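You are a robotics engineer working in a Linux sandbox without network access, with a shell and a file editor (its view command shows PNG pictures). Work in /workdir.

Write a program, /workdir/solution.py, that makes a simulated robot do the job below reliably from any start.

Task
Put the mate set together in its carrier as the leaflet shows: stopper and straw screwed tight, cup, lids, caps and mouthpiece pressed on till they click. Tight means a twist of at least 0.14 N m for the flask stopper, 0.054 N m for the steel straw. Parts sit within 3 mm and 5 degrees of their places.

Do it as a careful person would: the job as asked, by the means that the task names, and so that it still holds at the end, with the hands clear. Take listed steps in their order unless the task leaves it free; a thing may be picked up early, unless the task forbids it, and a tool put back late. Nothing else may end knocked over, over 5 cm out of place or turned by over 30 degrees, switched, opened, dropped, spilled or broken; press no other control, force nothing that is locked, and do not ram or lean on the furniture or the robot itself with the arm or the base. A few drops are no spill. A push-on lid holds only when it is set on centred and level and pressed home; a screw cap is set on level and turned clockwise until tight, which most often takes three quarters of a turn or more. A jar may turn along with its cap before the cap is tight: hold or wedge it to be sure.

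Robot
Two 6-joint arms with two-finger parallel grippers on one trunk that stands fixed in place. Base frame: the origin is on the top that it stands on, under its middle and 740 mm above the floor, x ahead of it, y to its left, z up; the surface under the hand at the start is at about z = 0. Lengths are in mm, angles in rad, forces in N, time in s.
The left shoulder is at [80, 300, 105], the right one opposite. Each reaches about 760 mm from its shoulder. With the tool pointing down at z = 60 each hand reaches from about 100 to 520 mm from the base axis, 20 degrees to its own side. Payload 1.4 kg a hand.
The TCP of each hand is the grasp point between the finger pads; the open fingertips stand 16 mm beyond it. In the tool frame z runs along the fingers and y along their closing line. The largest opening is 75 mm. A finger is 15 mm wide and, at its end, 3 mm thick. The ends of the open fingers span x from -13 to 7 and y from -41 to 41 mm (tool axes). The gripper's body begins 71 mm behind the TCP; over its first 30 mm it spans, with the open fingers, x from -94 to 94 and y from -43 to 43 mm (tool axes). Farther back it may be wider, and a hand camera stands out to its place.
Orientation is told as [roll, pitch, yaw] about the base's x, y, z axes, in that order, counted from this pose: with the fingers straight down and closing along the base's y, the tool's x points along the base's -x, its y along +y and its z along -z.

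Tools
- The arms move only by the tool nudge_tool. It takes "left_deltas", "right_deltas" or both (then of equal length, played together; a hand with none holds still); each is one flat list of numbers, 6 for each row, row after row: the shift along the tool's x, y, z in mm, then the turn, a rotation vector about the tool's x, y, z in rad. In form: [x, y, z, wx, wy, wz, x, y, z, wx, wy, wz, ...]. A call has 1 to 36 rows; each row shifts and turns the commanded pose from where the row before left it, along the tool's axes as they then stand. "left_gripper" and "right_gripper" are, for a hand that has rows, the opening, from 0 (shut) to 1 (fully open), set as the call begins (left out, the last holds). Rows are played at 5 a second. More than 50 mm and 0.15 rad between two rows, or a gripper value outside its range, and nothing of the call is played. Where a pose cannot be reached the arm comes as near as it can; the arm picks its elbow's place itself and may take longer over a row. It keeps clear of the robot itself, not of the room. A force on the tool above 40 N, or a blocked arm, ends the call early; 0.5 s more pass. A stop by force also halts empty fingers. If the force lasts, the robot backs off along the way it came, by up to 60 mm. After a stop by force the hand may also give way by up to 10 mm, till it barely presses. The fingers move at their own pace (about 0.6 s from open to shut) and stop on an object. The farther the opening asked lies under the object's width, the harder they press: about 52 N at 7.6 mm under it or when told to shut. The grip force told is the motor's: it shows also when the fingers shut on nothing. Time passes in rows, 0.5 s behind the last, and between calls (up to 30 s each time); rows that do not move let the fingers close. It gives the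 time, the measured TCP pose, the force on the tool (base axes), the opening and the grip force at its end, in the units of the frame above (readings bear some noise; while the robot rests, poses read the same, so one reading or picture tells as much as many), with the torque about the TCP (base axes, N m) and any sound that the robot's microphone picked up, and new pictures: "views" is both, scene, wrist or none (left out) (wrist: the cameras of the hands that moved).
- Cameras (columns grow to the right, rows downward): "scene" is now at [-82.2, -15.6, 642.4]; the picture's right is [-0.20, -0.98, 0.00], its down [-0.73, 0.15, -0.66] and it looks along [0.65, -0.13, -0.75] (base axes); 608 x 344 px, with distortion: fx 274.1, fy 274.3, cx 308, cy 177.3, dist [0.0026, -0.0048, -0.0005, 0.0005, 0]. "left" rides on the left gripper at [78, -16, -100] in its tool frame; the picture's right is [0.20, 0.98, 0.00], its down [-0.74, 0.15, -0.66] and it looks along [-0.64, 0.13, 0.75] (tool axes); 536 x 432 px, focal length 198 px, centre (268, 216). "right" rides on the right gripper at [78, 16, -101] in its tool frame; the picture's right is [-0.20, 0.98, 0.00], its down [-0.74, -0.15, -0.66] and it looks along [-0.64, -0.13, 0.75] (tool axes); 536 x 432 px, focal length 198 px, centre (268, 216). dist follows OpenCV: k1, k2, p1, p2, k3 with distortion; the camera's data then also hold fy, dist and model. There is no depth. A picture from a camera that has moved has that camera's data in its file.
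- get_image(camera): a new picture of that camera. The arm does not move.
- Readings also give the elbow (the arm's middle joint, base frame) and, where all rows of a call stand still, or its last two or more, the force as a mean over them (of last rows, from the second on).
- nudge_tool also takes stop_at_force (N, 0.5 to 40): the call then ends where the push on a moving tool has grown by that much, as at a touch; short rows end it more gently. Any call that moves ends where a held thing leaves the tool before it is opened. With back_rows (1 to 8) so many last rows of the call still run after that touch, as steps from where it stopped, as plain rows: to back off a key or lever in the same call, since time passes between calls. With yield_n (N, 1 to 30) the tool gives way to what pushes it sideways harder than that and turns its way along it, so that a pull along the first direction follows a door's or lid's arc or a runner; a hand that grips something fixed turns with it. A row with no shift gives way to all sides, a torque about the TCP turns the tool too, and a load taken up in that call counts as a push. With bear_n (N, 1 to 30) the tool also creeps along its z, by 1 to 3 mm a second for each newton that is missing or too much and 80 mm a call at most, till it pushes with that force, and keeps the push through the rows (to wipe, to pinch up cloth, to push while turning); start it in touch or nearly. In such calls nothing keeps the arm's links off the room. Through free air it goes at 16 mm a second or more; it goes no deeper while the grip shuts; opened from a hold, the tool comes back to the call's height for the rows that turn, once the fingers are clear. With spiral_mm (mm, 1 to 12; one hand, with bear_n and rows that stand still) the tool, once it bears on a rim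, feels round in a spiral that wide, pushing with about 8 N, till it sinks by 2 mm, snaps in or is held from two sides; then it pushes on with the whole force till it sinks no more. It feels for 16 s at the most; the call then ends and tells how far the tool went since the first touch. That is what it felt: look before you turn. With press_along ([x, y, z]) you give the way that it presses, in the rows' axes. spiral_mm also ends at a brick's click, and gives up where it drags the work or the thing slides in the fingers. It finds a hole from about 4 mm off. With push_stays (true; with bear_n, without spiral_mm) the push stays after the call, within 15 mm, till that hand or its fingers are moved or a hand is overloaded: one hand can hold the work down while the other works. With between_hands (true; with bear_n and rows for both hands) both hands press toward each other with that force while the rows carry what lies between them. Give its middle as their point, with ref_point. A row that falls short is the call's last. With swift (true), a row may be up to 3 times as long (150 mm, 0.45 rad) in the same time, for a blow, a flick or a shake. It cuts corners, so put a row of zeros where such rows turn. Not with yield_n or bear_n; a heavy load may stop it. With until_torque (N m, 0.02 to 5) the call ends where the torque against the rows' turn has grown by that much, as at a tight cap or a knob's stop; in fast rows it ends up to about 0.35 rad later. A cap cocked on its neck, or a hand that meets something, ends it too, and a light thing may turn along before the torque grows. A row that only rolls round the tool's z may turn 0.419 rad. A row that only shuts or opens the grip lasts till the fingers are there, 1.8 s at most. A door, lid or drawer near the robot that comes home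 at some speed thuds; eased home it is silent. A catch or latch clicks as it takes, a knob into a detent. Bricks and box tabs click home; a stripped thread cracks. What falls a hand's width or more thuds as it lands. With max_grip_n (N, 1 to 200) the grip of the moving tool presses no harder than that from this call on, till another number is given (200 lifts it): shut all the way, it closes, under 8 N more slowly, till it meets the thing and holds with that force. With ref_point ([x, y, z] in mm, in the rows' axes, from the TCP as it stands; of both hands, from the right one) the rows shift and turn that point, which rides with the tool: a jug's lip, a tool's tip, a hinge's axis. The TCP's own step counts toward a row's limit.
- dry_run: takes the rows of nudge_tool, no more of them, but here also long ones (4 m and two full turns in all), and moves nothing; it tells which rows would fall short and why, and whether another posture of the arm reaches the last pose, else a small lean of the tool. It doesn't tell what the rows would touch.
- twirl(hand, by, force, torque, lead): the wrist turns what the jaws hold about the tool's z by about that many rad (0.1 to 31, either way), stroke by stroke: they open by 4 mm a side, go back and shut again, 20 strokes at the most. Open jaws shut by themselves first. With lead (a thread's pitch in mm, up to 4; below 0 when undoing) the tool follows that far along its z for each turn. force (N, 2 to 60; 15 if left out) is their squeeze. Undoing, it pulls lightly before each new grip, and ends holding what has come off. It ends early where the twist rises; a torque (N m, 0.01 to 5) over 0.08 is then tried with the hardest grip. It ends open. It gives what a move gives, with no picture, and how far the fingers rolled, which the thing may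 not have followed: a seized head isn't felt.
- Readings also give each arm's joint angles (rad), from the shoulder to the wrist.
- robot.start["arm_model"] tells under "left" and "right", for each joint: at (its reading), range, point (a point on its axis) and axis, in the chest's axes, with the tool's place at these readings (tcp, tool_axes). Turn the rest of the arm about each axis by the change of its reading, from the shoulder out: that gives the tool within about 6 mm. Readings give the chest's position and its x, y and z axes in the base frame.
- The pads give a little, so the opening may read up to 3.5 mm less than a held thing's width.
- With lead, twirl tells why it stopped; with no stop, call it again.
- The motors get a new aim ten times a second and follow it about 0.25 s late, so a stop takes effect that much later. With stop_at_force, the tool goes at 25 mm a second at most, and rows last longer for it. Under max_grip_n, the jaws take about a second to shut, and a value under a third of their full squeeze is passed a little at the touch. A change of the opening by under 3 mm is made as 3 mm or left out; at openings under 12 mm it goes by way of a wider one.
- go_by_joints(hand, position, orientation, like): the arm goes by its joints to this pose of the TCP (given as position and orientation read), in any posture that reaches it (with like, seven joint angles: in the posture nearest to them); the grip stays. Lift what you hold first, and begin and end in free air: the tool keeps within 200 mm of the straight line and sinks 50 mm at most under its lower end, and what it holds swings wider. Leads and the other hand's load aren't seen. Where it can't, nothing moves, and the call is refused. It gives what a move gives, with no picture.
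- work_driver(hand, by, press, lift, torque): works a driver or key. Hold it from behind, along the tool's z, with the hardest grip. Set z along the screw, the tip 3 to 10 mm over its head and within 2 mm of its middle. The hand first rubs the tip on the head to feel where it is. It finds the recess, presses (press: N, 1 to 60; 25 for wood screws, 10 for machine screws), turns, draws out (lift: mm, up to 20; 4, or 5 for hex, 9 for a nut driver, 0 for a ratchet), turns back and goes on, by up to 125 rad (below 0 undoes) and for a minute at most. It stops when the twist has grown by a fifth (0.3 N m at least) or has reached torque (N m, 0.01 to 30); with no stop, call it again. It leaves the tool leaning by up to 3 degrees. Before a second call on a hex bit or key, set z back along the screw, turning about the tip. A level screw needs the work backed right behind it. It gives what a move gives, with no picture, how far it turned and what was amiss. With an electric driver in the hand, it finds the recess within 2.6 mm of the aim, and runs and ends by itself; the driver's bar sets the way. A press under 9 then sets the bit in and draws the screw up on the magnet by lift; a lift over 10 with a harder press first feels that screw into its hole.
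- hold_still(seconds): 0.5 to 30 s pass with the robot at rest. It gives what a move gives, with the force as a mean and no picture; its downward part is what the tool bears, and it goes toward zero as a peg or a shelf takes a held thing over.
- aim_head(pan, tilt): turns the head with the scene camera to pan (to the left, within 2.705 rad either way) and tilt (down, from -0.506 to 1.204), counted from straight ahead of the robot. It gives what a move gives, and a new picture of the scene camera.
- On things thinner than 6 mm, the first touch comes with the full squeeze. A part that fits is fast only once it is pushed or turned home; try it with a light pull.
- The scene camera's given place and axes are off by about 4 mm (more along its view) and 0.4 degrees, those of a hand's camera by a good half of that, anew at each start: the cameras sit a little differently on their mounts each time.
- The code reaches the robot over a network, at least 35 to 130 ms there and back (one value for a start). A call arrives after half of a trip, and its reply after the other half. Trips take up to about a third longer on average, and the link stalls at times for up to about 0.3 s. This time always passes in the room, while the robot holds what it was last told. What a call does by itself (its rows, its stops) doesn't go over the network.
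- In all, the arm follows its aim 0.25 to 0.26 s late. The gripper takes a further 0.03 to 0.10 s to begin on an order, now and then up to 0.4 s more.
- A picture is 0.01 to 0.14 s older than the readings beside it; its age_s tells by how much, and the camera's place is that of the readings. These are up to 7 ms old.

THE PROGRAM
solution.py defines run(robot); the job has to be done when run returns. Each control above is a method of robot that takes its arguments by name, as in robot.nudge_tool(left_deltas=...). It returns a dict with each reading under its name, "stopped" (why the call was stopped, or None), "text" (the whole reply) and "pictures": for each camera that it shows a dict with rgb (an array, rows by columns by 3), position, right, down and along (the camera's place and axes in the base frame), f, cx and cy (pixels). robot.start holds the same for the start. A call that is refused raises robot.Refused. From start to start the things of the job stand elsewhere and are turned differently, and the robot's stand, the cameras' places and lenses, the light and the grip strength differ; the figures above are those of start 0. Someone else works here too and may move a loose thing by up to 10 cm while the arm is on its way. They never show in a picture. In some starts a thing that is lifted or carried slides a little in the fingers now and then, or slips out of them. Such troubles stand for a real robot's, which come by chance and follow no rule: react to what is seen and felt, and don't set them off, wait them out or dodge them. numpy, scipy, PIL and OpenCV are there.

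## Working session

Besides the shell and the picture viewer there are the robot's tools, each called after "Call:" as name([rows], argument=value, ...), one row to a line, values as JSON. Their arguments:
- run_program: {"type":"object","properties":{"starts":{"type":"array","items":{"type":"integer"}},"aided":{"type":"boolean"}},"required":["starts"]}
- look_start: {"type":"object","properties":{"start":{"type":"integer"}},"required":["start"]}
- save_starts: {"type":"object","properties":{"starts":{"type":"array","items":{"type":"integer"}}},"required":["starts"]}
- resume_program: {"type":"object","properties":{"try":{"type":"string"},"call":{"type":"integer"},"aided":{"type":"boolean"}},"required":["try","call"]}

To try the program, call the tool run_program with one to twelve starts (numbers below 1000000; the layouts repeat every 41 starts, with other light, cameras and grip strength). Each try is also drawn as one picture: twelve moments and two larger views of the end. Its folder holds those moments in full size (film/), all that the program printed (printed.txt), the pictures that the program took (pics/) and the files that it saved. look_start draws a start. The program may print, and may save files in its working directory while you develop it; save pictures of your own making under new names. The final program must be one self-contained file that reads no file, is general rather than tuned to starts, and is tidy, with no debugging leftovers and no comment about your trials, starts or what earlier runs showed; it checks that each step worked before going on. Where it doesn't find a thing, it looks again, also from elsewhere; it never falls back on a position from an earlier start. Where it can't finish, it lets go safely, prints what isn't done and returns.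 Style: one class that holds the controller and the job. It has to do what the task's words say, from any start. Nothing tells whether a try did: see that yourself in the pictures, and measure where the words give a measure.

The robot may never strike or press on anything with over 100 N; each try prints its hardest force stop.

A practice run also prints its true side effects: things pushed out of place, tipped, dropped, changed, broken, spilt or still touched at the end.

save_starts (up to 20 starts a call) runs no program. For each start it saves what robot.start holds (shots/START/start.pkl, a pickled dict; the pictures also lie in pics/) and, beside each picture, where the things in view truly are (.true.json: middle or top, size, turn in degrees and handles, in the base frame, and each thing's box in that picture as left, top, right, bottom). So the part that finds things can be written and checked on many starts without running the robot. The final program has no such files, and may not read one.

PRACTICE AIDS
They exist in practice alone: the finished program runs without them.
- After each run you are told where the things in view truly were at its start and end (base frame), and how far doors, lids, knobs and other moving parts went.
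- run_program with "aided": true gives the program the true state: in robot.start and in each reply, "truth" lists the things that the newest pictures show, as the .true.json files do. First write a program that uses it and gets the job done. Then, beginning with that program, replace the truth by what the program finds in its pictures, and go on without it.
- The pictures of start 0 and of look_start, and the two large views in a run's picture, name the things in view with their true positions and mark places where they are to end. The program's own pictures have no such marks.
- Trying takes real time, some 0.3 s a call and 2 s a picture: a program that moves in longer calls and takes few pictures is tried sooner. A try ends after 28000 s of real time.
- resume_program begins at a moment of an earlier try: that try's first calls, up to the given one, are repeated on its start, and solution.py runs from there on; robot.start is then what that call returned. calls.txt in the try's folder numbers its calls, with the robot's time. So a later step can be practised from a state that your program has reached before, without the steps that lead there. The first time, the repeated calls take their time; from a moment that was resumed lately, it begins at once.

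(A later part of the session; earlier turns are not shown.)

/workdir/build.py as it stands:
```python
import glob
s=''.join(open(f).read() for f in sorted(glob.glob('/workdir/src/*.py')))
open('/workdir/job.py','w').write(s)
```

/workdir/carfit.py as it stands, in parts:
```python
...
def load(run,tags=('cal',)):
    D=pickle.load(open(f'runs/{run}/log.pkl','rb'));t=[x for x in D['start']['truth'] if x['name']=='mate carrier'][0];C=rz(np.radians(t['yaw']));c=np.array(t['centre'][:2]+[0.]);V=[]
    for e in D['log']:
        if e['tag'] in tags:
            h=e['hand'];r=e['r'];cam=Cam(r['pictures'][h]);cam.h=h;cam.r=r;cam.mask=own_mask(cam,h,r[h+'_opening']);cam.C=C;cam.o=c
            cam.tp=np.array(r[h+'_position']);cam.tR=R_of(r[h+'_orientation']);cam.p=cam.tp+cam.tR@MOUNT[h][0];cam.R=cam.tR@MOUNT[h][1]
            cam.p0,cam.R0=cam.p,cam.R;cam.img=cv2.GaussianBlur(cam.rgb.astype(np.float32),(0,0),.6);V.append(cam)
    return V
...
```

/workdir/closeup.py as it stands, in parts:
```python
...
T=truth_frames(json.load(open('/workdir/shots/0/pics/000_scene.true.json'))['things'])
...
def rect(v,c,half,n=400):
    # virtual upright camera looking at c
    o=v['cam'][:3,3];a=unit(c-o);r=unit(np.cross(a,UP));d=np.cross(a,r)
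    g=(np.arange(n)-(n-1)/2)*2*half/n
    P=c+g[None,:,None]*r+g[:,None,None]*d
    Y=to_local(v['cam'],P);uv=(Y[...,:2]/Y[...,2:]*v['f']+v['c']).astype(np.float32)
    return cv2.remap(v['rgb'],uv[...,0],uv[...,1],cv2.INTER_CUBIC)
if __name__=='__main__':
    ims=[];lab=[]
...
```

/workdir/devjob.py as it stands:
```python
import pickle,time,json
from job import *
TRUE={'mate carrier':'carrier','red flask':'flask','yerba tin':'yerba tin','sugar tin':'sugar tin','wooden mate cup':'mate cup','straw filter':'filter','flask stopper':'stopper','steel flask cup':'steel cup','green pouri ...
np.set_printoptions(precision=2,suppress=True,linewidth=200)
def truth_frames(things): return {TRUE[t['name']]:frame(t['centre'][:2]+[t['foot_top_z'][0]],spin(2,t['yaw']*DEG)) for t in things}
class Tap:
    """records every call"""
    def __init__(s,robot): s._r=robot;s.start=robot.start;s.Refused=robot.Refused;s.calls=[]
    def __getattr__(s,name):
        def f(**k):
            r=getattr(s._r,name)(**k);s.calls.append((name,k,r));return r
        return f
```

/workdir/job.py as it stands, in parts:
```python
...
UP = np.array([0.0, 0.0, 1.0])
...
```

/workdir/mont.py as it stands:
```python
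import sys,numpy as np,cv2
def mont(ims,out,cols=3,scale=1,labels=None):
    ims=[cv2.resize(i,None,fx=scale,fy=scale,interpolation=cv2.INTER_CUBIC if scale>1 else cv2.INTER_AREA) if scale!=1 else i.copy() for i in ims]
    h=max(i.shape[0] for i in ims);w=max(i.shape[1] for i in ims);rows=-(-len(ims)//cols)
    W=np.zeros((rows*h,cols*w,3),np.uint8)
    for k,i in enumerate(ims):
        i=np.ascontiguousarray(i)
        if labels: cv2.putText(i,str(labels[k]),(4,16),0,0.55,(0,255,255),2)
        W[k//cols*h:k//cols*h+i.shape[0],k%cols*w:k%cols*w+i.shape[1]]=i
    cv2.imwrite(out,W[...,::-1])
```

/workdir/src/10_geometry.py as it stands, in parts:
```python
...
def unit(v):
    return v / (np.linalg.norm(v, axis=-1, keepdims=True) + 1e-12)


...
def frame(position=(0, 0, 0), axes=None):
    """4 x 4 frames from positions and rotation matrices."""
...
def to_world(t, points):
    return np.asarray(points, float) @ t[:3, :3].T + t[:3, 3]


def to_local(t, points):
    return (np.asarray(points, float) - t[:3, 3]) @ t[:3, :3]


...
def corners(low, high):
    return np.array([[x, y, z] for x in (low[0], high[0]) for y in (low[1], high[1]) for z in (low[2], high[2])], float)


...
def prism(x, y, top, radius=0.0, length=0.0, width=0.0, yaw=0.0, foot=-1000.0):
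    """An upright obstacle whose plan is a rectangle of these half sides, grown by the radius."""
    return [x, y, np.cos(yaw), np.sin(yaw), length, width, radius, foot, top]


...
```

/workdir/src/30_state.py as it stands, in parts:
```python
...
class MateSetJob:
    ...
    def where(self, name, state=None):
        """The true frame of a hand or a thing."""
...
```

View /workdir/v/a.png

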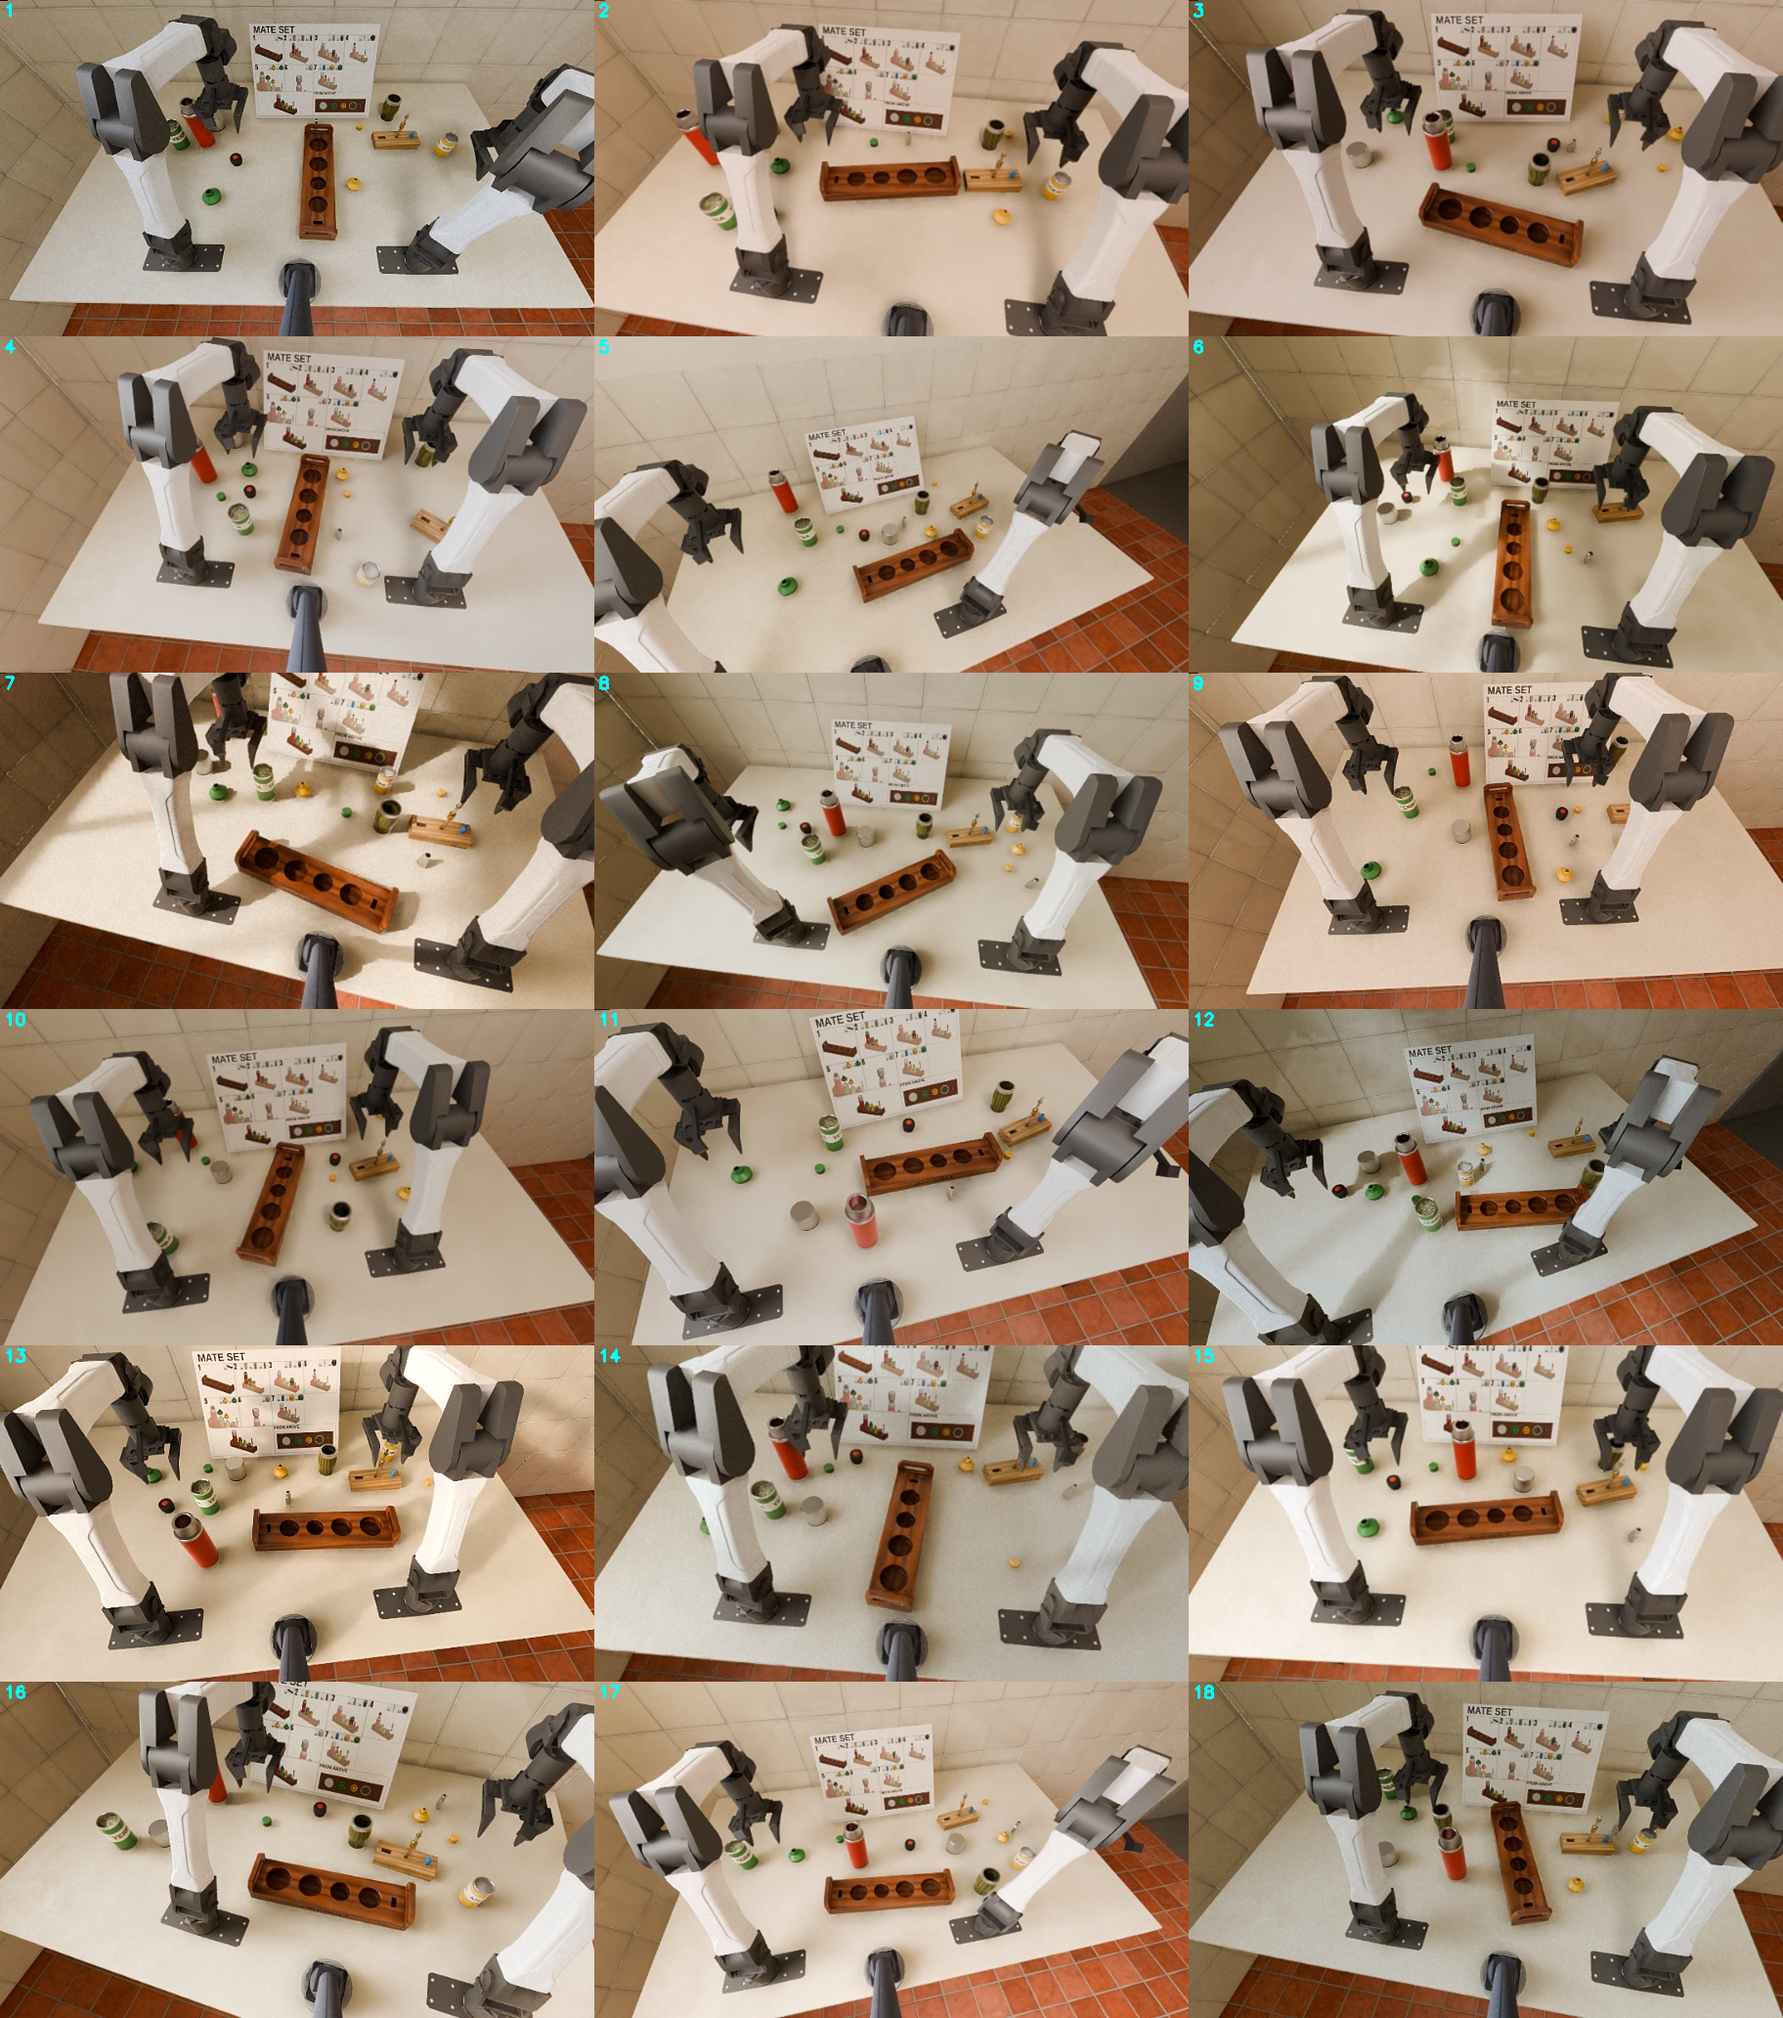

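```bash
cd /workdir; cat > src/20_shapes.py <<'E'

# -------------------------------------------------------------------------------------------------------- the things

STUFFS = ("any", "steel", "mirror", "white", "black", "red", "green", "yellow", "blue", "olive", "brass", "teak", "pine")


def edge_samples(points, tangents, normals, inward, stuffs, marked):
    """Rows of point, tangent, normal and way into each of the two faces, their stuffs, and whether the crease shows."""
    columns = [points, tangents, normals[0], inward[0], normals[1], inward[1], [STUFFS.index(s) for s in stuffs], [marked]]
    return np.concatenate([np.broadcast_to(c, (len(points), np.shape(c)[-1])) for c in columns], 1)


def ring_samples(before, at, after, stuffs, centre=(0, 0, 0)):
    """Samples of the circle at a corner (radius, height) of an outline that has the material on its left."""
    angle = np.linspace(0, 2 * np.pi, int(14 + 0.9 * at[0]), endpoint=False) + at[1]
    out = np.c_[np.cos(angle), np.sin(angle), 0 * angle]
    first, second = unit(np.subtract(at, before)), unit(np.subtract(after, at))
    return edge_samples(centre + at[0] * out + at[1] * UP, np.cross(UP, out),
                        [way[1] * out - way[0] * UP for way in (first, second)],
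                        [way[0] * out + way[1] * UP for way in (-first, second)],
                        stuffs, first @ second < 0.3 or stuffs[0] != stuffs[1])


def block_samples(points, stuff, pitch):
    """Samples of the edges of the convex hull of the points."""
    hull = ConvexHull(points)
    samples = []
    for face, (triangle, neighbours) in enumerate(zip(hull.simplices, hull.neighbors)):
        for k, other in enumerate(neighbours):
            normals = hull.equations[[face, other], :3]
            if other > face and normals[0] @ normals[1] < 0.98:
                a, b = points[np.delete(triangle, k)]
                count = int(np.linalg.norm(b - a) / pitch) + 1
                inward = unit(normals * (normals[0] @ normals[1]) - normals[::-1])
                samples.append(edge_samples(a + (b - a) * (np.arange(count)[:, None] + 0.5) / count, unit(b - a), normals,
                                            inward, (stuff, stuff), normals[0] @ normals[1] < 0.3))
    return np.concatenate(samples)


def slot_samples(middle, half, stuff):
    """Samples of the rim of a rectangular hole in a level top."""
    samples = []
    for out in np.array([[1, 0, 0], [-1, 0, 0], [0, 1, 0], [0, -1, 0]]):
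        along = np.cross(UP, out)
        reach = np.abs(along[:2]) @ half - 2
        points = middle + out * (np.abs(out[:2]) @ half) + np.linspace(-reach, reach, int(reach / 2) + 1)[:, None] * along
        samples.append(edge_samples(points, along, [UP, -out], [out, -UP], (stuff, "any"), True))
    return np.concatenate(samples)


def planes_of(points):
    return np.unique(ConvexHull(points).equations.round(6), axis=0)


def shape(outline=(), blocks=(), stuff="any", marks=(), pitch=9.0, prisms=None):
    """A thing made of a turned part, outlined by rows (radius, height, stuff from there on), and of convex blocks."""
    profile = np.array([row[:2] for row in outline], float).reshape(-1, 2)
    samples = list(marks) + [ring_samples(a[:2], b[:2], c[:2], (a[2], b[2])) for a, b, c in zip(outline, outline[1:], outline[2:])]
    solids = [planes_of(block) for block in blocks]
    for block in blocks:
        rows = block_samples(block, stuff, pitch)
        for planes in solids:
            for face in (6, 12):
                probes = rows[:, :3] + 0.3 * rows[:, face:face + 3] + rows[:, face + 3:face + 6]
                rows = rows[(probes @ planes[:, :3].T + planes[:, 3]).max(1) > 0]
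        samples.append(rows)
    edges = np.concatenate(samples)
    radius, height = np.hypot(edges[:, 0], edges[:, 1]).max(), edges[:, 2].max()
    return SimpleNamespace(profile=profile, stuffs=[row[2] for row in outline[:-1]], blocks=blocks, solids=solids, edges=edges,
                           radius=radius, height=height, prisms=prisms or [prism(0, 0, height, radius)])


def upright_plate(first, last, half, shoulder, narrow, top):
    """A plate between two x whose upper corners are cut off."""
    return np.array([[x, side * y, z] for x in (first, last) for side in (1, -1)
                     for y, z in ((half, 0), (half, shoulder), (narrow, top))], float)


def tin(colour, radius, height, label):
    return shape([(0, 0, "steel"), (radius, 0, "steel"), (radius, 3, colour), (radius, label[0], "white"),
                  (radius, label[1], colour), (radius, height - 8, "steel"), (radius, height, "steel"),
                  (radius - 3, height, "mirror"), (radius - 3, height - 20, "any"), (0, height - 20)])


def lid(colour, radius, spout):
    return shape([(0, 0, colour), (radius - 3, 0, colour), (radius - 3, 6, colour), (radius, 6, colour), (radius, 16, colour),
                  (spout + 5, 30, colour), (spout, 30, colour), (spout, 40, colour), (spout - 1, 41, colour),
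                  (spout - 2.5, 41, "any"), (spout - 2.5, 25, "any"), (0, 25)])


def cap(colour, radius):
    return shape([(0, 0, colour), (radius, 0, colour), (radius, 15.5, colour), (radius - 1.5, 17, colour), (0, 17)])


DECK, SLOT = 35.0, 147.0
POCKETS = {"flask": (-124.6, 30.0), "yerba tin": (-46.0, 28.0), "sugar tin": (24.3, 23.0), "mate cup": (92.8, 25.5)}
SHAPES = {
    "carrier": shape(
        blocks=[corners([-171, -48, 0], [171, 48, DECK])] + [upright_plate(171 * s, 182 * s, 48, 61, 35.5, 73) for s in (1, -1)],
        marks=[ring_samples((r + 1, DECK), (r, DECK), (r, 0), ("teak", "any"), (x, 0, 0)) for x, r in POCKETS.values()]
        + [slot_samples([SLOT, 0, DECK], [5.1, 12.1], "teak")], stuff="teak", pitch=11,
        prisms=[prism(0, 0, DECK, 0, 182, 48), prism(176.5, 0, 74, 0, 5.5, 48), prism(-176.5, 0, 74, 0, 5.5, 48)]),
    "holder": shape(blocks=[corners([-30, -75, 0], [30, 75, 30])], stuff="pine", prisms=[prism(0, 0, 30, 0, 30, 75)],
                    marks=[slot_samples([0, 50, 30], [5.1, 12.1], "pine")]),
    "leaflet": shape(blocks=[np.array([[x, y, z] for x in (-210, 210) for y, z in ((-96.5, 0), (-93, 0), (16, 265), (19, 263))], float)],
                     stuff="white", pitch=25, prisms=[prism(0, 0.215 * z, z + 30, 0, 210, 97 - 0.215 * z) for z in range(0, 260, 30)]),
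    "flask": shape([(0, 0, "steel"), (29, 0, "steel"), (29, 10, "red"), (29, 148, "steel"), (29, 154, "steel"), (23, 154, "steel"),
                    (23, 183, "steel"), (21, 185, "steel"), (17, 185, "mirror"), (17, 150, "any"), (0, 150)]),
    "yerba tin": tin("green", 27, 100, (36, 71)),
    "sugar tin": tin("yellow", 22, 78, (26, 54)),
    "mate cup": shape([(0, 0, "olive"), (24, 0, "olive"), (24, 25, "olive"), (29, 50, "olive"), (29, 62, "olive"), (27, 76, "steel"),
                       (27, 88, "steel"), (21, 88, "mirror"), (21, 30, "any"), (0, 30)]),
    "filter": shape([(0, 38, "steel"), (7, 38, "steel"), (7, 51.5, "steel"), (6.3, 52, "steel"), (3.8, 52, "black"), (3.8, 42, "black"), (0, 42)],
                    blocks=[upright_plate(-4.2, 4.2, 11.5, 31, 7, 38)], stuff="steel", pitch=4),
    "stopper": shape([(0, 0, "black"), (15, 0, "black"), (15, 12, "black"), (19, 12, "black"), (19, 28, "black"), (18, 30, "black"),
                      (8, 30, "red"), (8, 31, "red"), (0, 31)]),
    "steel cup": shape([(0, 0, "black"), (28.5, 0, "black"), (28.5, 3, "steel"), (29, 3.1, "steel"), (29, 49, "steel"), (26.5, 53, "mirror"), (0, 53)]),
    "green lid": lid("green", 27, 9.5),
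    "yellow lid": lid("yellow", 22, 7),
    "green cap": cap("green", 13.25),
    "yellow cap": cap("yellow", 10.75),
    "straw": shape([(0, 0, "steel"), (4, 0, "steel"), (4, 62, "brass"), (7.5, 66, "brass"), (7.5, 80, "brass"), (4, 84, "steel"),
                    (4, 111, "brass"), (6, 111, "brass"), (6, 114, "brass"), (4, 114, "steel"), (4, 128, "steel"), (0, 128)]),
    "mouthpiece": shape([(0, 0, "blue"), (7, 0, "blue"), (7, 15, "blue"), (5.3, 24, "blue"), (1.8, 24, "any"), (1.8, 18, "any"), (0, 18)]),
}


def contours(form, eye):
    """The edge samples of a shape that face an eye, given in the shape's frame, with its turned part's silhouette."""
    samples = [form.edges]
    out = unit(eye * [1, 1, 0])
    for (r0, z0), (r1, z1), stuff in zip(form.profile, form.profile[1:], form.stuffs):
        cosine = (r0 + (eye[2] - z0) * (r1 - r0) / max(z1 - z0, 1e-6)) / max(np.hypot(*eye[:2]), 1e-6)
        count = int((z1 - z0) / (2.2 + form.height / 40) + 0.5)
        if count > 0 and abs(cosine) < 0.97:
            for side in (1, -1):
                radial = cosine * out + side * np.sqrt(1 - cosine ** 2) * np.cross(UP, out)
                line = (r1 - r0) * radial + (z1 - z0) * UP
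                normal = unit((z1 - z0) * radial - (r1 - r0) * UP)
                points = r0 * radial + z0 * UP + line * (np.arange(count)[:, None] + 0.5) / count
                samples.append(edge_samples(points, unit(line), [normal + 0.2 * unit(eye - points), normal - 0.2 * unit(eye - points)],
                                            [-normal, -normal], (stuff, stuff), False))
    samples = np.concatenate(samples)
    sight = unit(eye - samples[:, :3])
    facing = np.c_[np.sum(samples[:, 6:9] * sight, 1), np.sum(samples[:, 12:15] * sight, 1)] > 0.02
    samples[:, 18:20] *= facing
    return samples[(facing[:, 0] != facing[:, 1]) | (facing.all(1) & (samples[:, 20] > 0))]


def behind_planes(planes, eye, points):
    """Whether the lines from the eye to the points pass through a convex block."""
    start = planes[:, :3] @ eye + planes[:, 3]
    rate = (points - eye) @ planes[:, :3].T + 1e-9
    share = -start / rate
    return np.where(rate < 0, share, 0).max(1).clip(0) < np.where(rate > 0, share, 1).min(1).clip(None, 1)


def behind_shape(form, eye, points):
    """Whether a shape hides the points from the eye; all in the shape's frame."""
    hidden = np.zeros(len(points), bool)
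    for planes in form.solids:
        hidden |= behind_planes(planes, eye, points)
    if len(form.profile):
        (r0, z0), (r1, z1) = form.profile[:-1].T, form.profile[1:].T
        rise = np.where(z1 == z0, 1e-3, z1 - z0)
        ray = (points - eye)[:, :, None]
        radius, growth = r0 + (eye[2] - z0) * (r1 - r0) / rise, ray[:, 2] * (r1 - r0) / rise
        a = ray[:, 0] ** 2 + ray[:, 1] ** 2 - growth ** 2 + 1e-9
        b = ray[:, 0] * eye[0] + ray[:, 1] * eye[1] - radius * growth
        root = b ** 2 - a * (eye[0] ** 2 + eye[1] ** 2 - radius ** 2)
        for sign in (1, -1):
            share = (sign * np.sqrt(np.abs(root)) - b) / a
            part = (eye[2] + share * ray[:, 2] - z0) / rise
            hidden |= ((root > 0) & (share > 0) & (share < 1) & (part >= 0) & (part <= 1)).any(1)
    return hidden
E
python build.py; cat > shapefit.py <<'E'
from closeup import *
def proj(v,P):
    Y=to_local(v['cam'],P);return Y[...,:2]/np.maximum(Y[...,2:],1)*v['f']+v['c']
def edges(v,S,t):
    eye=to_local(t,v['cam'][:3,3]);E=contours(S,eye)
    E=E[~behind_shape(S,eye,E[:,:3]+.25*unit(E[:,6:9]+E[:,12:15]))]
    return E
def overlay(v,S,t,n=500):
    c=to_world(t,[0,0,S.height/2]);half=max(S.height*.62,S.radius*1.5);im=rect(v,c,half,n)
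    o=v['cam'][:3,3];a=unit(c-o);r=unit(np.cross(a,UP));d=np.cross(a,r)
    E=edges(v,S,t);P=to_world(t,E[:,:3])-o;k=np.linalg.norm(c-o)/(P@a)
    uv=np.c_[P@r*k,P@d*k]*n/2/half+(n-1)/2
    for p in uv: cv2.circle(im,tuple(np.round(p*16).astype(int)),22,(255,0,255),-1,cv2.LINE_AA,4)
    return im
if __name__=='__main__':
    ims=[];lab=[]
    for n in sys.argv[1:]:
        for i,v in enumerate(views):
            if v['tag']==n: ims.append(overlay(v,SHAPES[n],T[n],400));lab.append('%d %s'%(i,n))
    mont(ims,'v/a.png',3,1,lab)
E
python shapefit.py 'yellow lid' 'green lid' stopper
```

```text
(no output)
```

View /workdir/v/a.png

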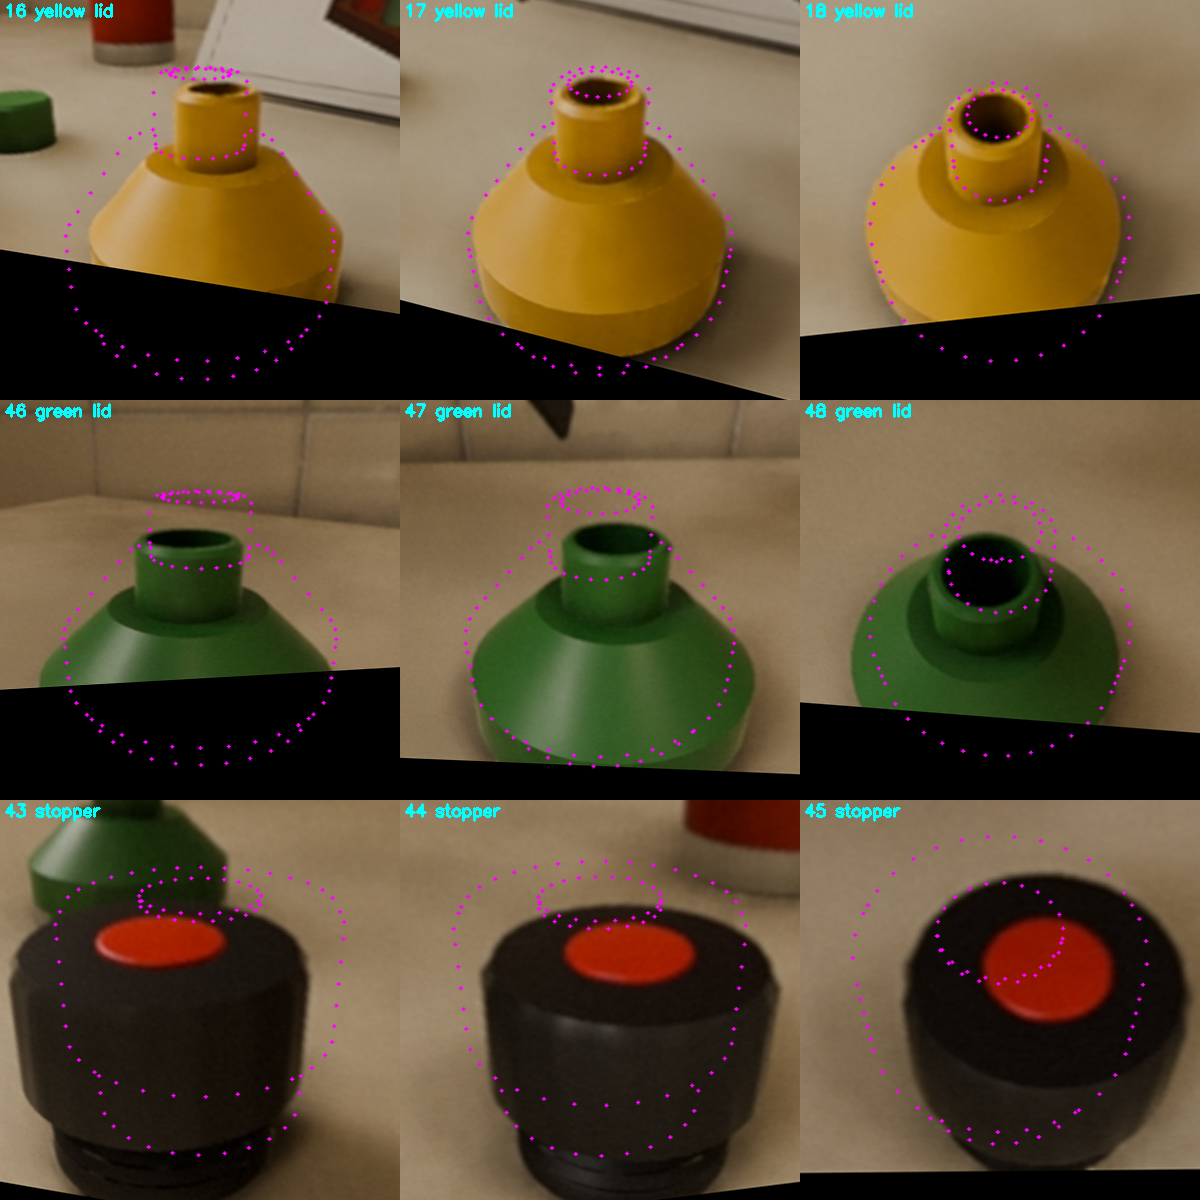

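```bash
cd /workdir; cat > hues.py <<'E'
import pickle,numpy as np,cv2
from mont import mont
def feats(rgb):
    I=np.log(cv2.GaussianBlur(rgb.astype(np.float32),(0,0),.7)+10)
    u=I[...,0]-I[...,1];v=I[...,2]-I[...,1];l=I.mean(-1)
    br=l>np.median(l)
    return u-np.median(u[br]),v-np.median(v[br]),l-np.median(l[br])
def plot(pics):
    N=700;H=np.zeros((N,N));C=np.zeros((N,N,3))
    for rgb in pics:
        u,v,l=feats(rgb);g=cv2.morphologyEx(np.dstack([u,v]),cv2.MORPH_GRADIENT,np.ones((3,3))).max(-1)<.25
        i=np.clip((-v[g]+.9)*200,0,N-1).astype(int)//4*4;j=np.clip((u[g]+1.2)*200,0,N-1).astype(int)//4*4
        np.add.at(H,(i,j),1);np.add.at(C,(i,j),rgb[g])
    im=(C/np.maximum(H,1)[...,None]);a=np.clip(np.log(H+1)/np.log(200),0,1)[...,None];im=(im*a+255*(1-a))[::4,::4].astype(np.uint8);im=cv2.resize(im,(N,N),interpolation=0)
    for k in np.arange(-1,2.3,.5):
        cv2.line(im,(int((k+1.2)*200),0),(int((k+1.2)*200),N),(150,150,150));cv2.putText(im,'u%.1f'%k,(int((k+1.2)*200),12),0,.4,(0,0,0))
        cv2.line(im,(0,int((k+.9)*200)),(N,int((k+.9)*200)),(150,150,150));cv2.putText(im,'v%.1f'%-k,(0,int((k+.9)*200)),0,.4,(0,0,0))
    return im
A=[pickle.load(open(f'shots/{s}/start.pkl','rb'))['pictures'] for s in range(43)]
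mont([plot([p['scene']['rgb'] for p in A]),plot([p[h]['rgb'] for p in A for h in('left','right')])],'v/a.png',2)
print([(p['left']['f'],p['right']['f']) for p in A[:8]])
E
python hues.py
```

```text
[(197.8, 197.8), (197.8, 197.8), (197.8, 197.8), (197.8, 197.8), (197.8, 197.8), (197.8, 197.8), (197.8, 197.8), (197.8, 197.8)]
```

View /workdir/v/a.png

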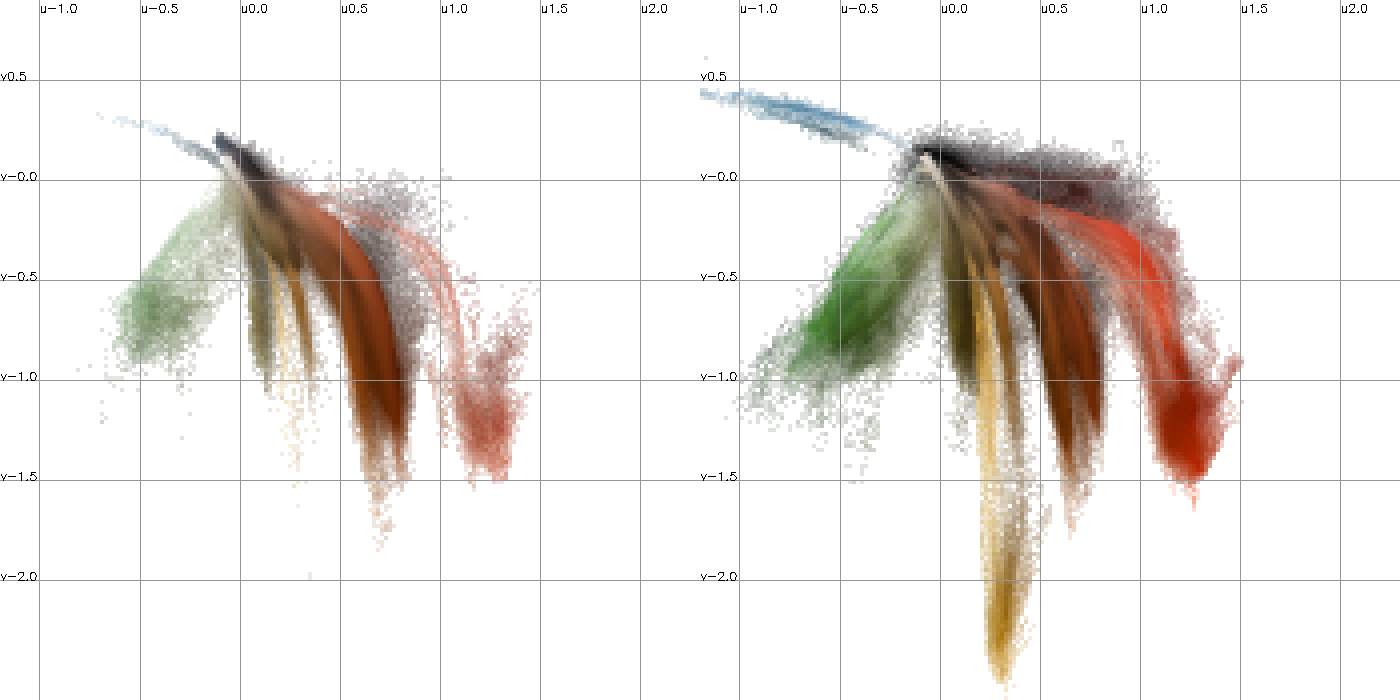

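```bash
cd /workdir; cat > hues.py <<'E'
import pickle,numpy as np,cv2
from mont import mont
def feats(rgb):
    I=cv2.GaussianBlur(rgb.astype(np.float32),(0,0),.7)+6
    l=I.sum(-1);br=I[l>np.median(l)];w=np.median(br/br.sum(-1,keepdims=True),0)*np.median(br.sum(-1))/np.array([1.05,1,.91])
    return cv2.cvtColor((I/w).astype(np.float32),cv2.COLOR_RGB2HSV)
def plot(pics,ch):
    W,N=1400,320;H=np.zeros((N,W));C=np.zeros((N,W,3))
    for rgb in pics:
        F=feats(rgb);h=(F[...,0]+20)%360;h=np.where(h<110,h*9,990+(h-110)*3);g=cv2.morphologyEx(F[...,1],cv2.MORPH_GRADIENT,np.ones((3,3)))<.15
        if ch==2: g&=F[...,1]>.4
        i=np.clip((1-F[g][:,ch]/(1 if ch==1 else 1.5))*N,0,N-1).astype(int)//4*4;j=np.clip(h[g],0,W-1).astype(int)//4*4
        np.add.at(H,(i,j),1);np.add.at(C,(i,j),rgb[g])
    im=(C/np.maximum(H,1)[...,None]);a=np.clip(np.log(H+1)/np.log(100),0,1)[...,None];im=(im*a+255*(1-a))[::4,::4].astype(np.uint8);im=cv2.resize(im,(W,N),interpolation=0)
    for k in list(range(-20,90,10))+list(range(90,230,20)):
        x=(k+20)*9 if k<90 else 990+(k-90)*3;cv2.line(im,(x,0),(x,N),(150,150,150));cv2.putText(im,'%d'%k,(x,12),0,.4,(0,0,0))
    for k in np.arange(0,1,.2): cv2.line(im,(0,int(N*(1-k))),(W,int(N*(1-k))),(150,150,150));cv2.putText(im,'%.1f'%(k*(1 if ch==1 else 1.5)),(0,int(N*(1-k))),0,.4,(0,0,0))
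    return im
A=[pickle.load(open(f'shots/{s}/start.pkl','rb'))['pictures'] for s in range(43)]
Wr=[p[h]['rgb'] for p in A for h in('left','right')]
mont([plot([p['scene']['rgb'] for p in A],1),plot(Wr,1),plot(Wr,2)],'v/a.png',1)
E
python hues.py
```

```text
(no output)
```

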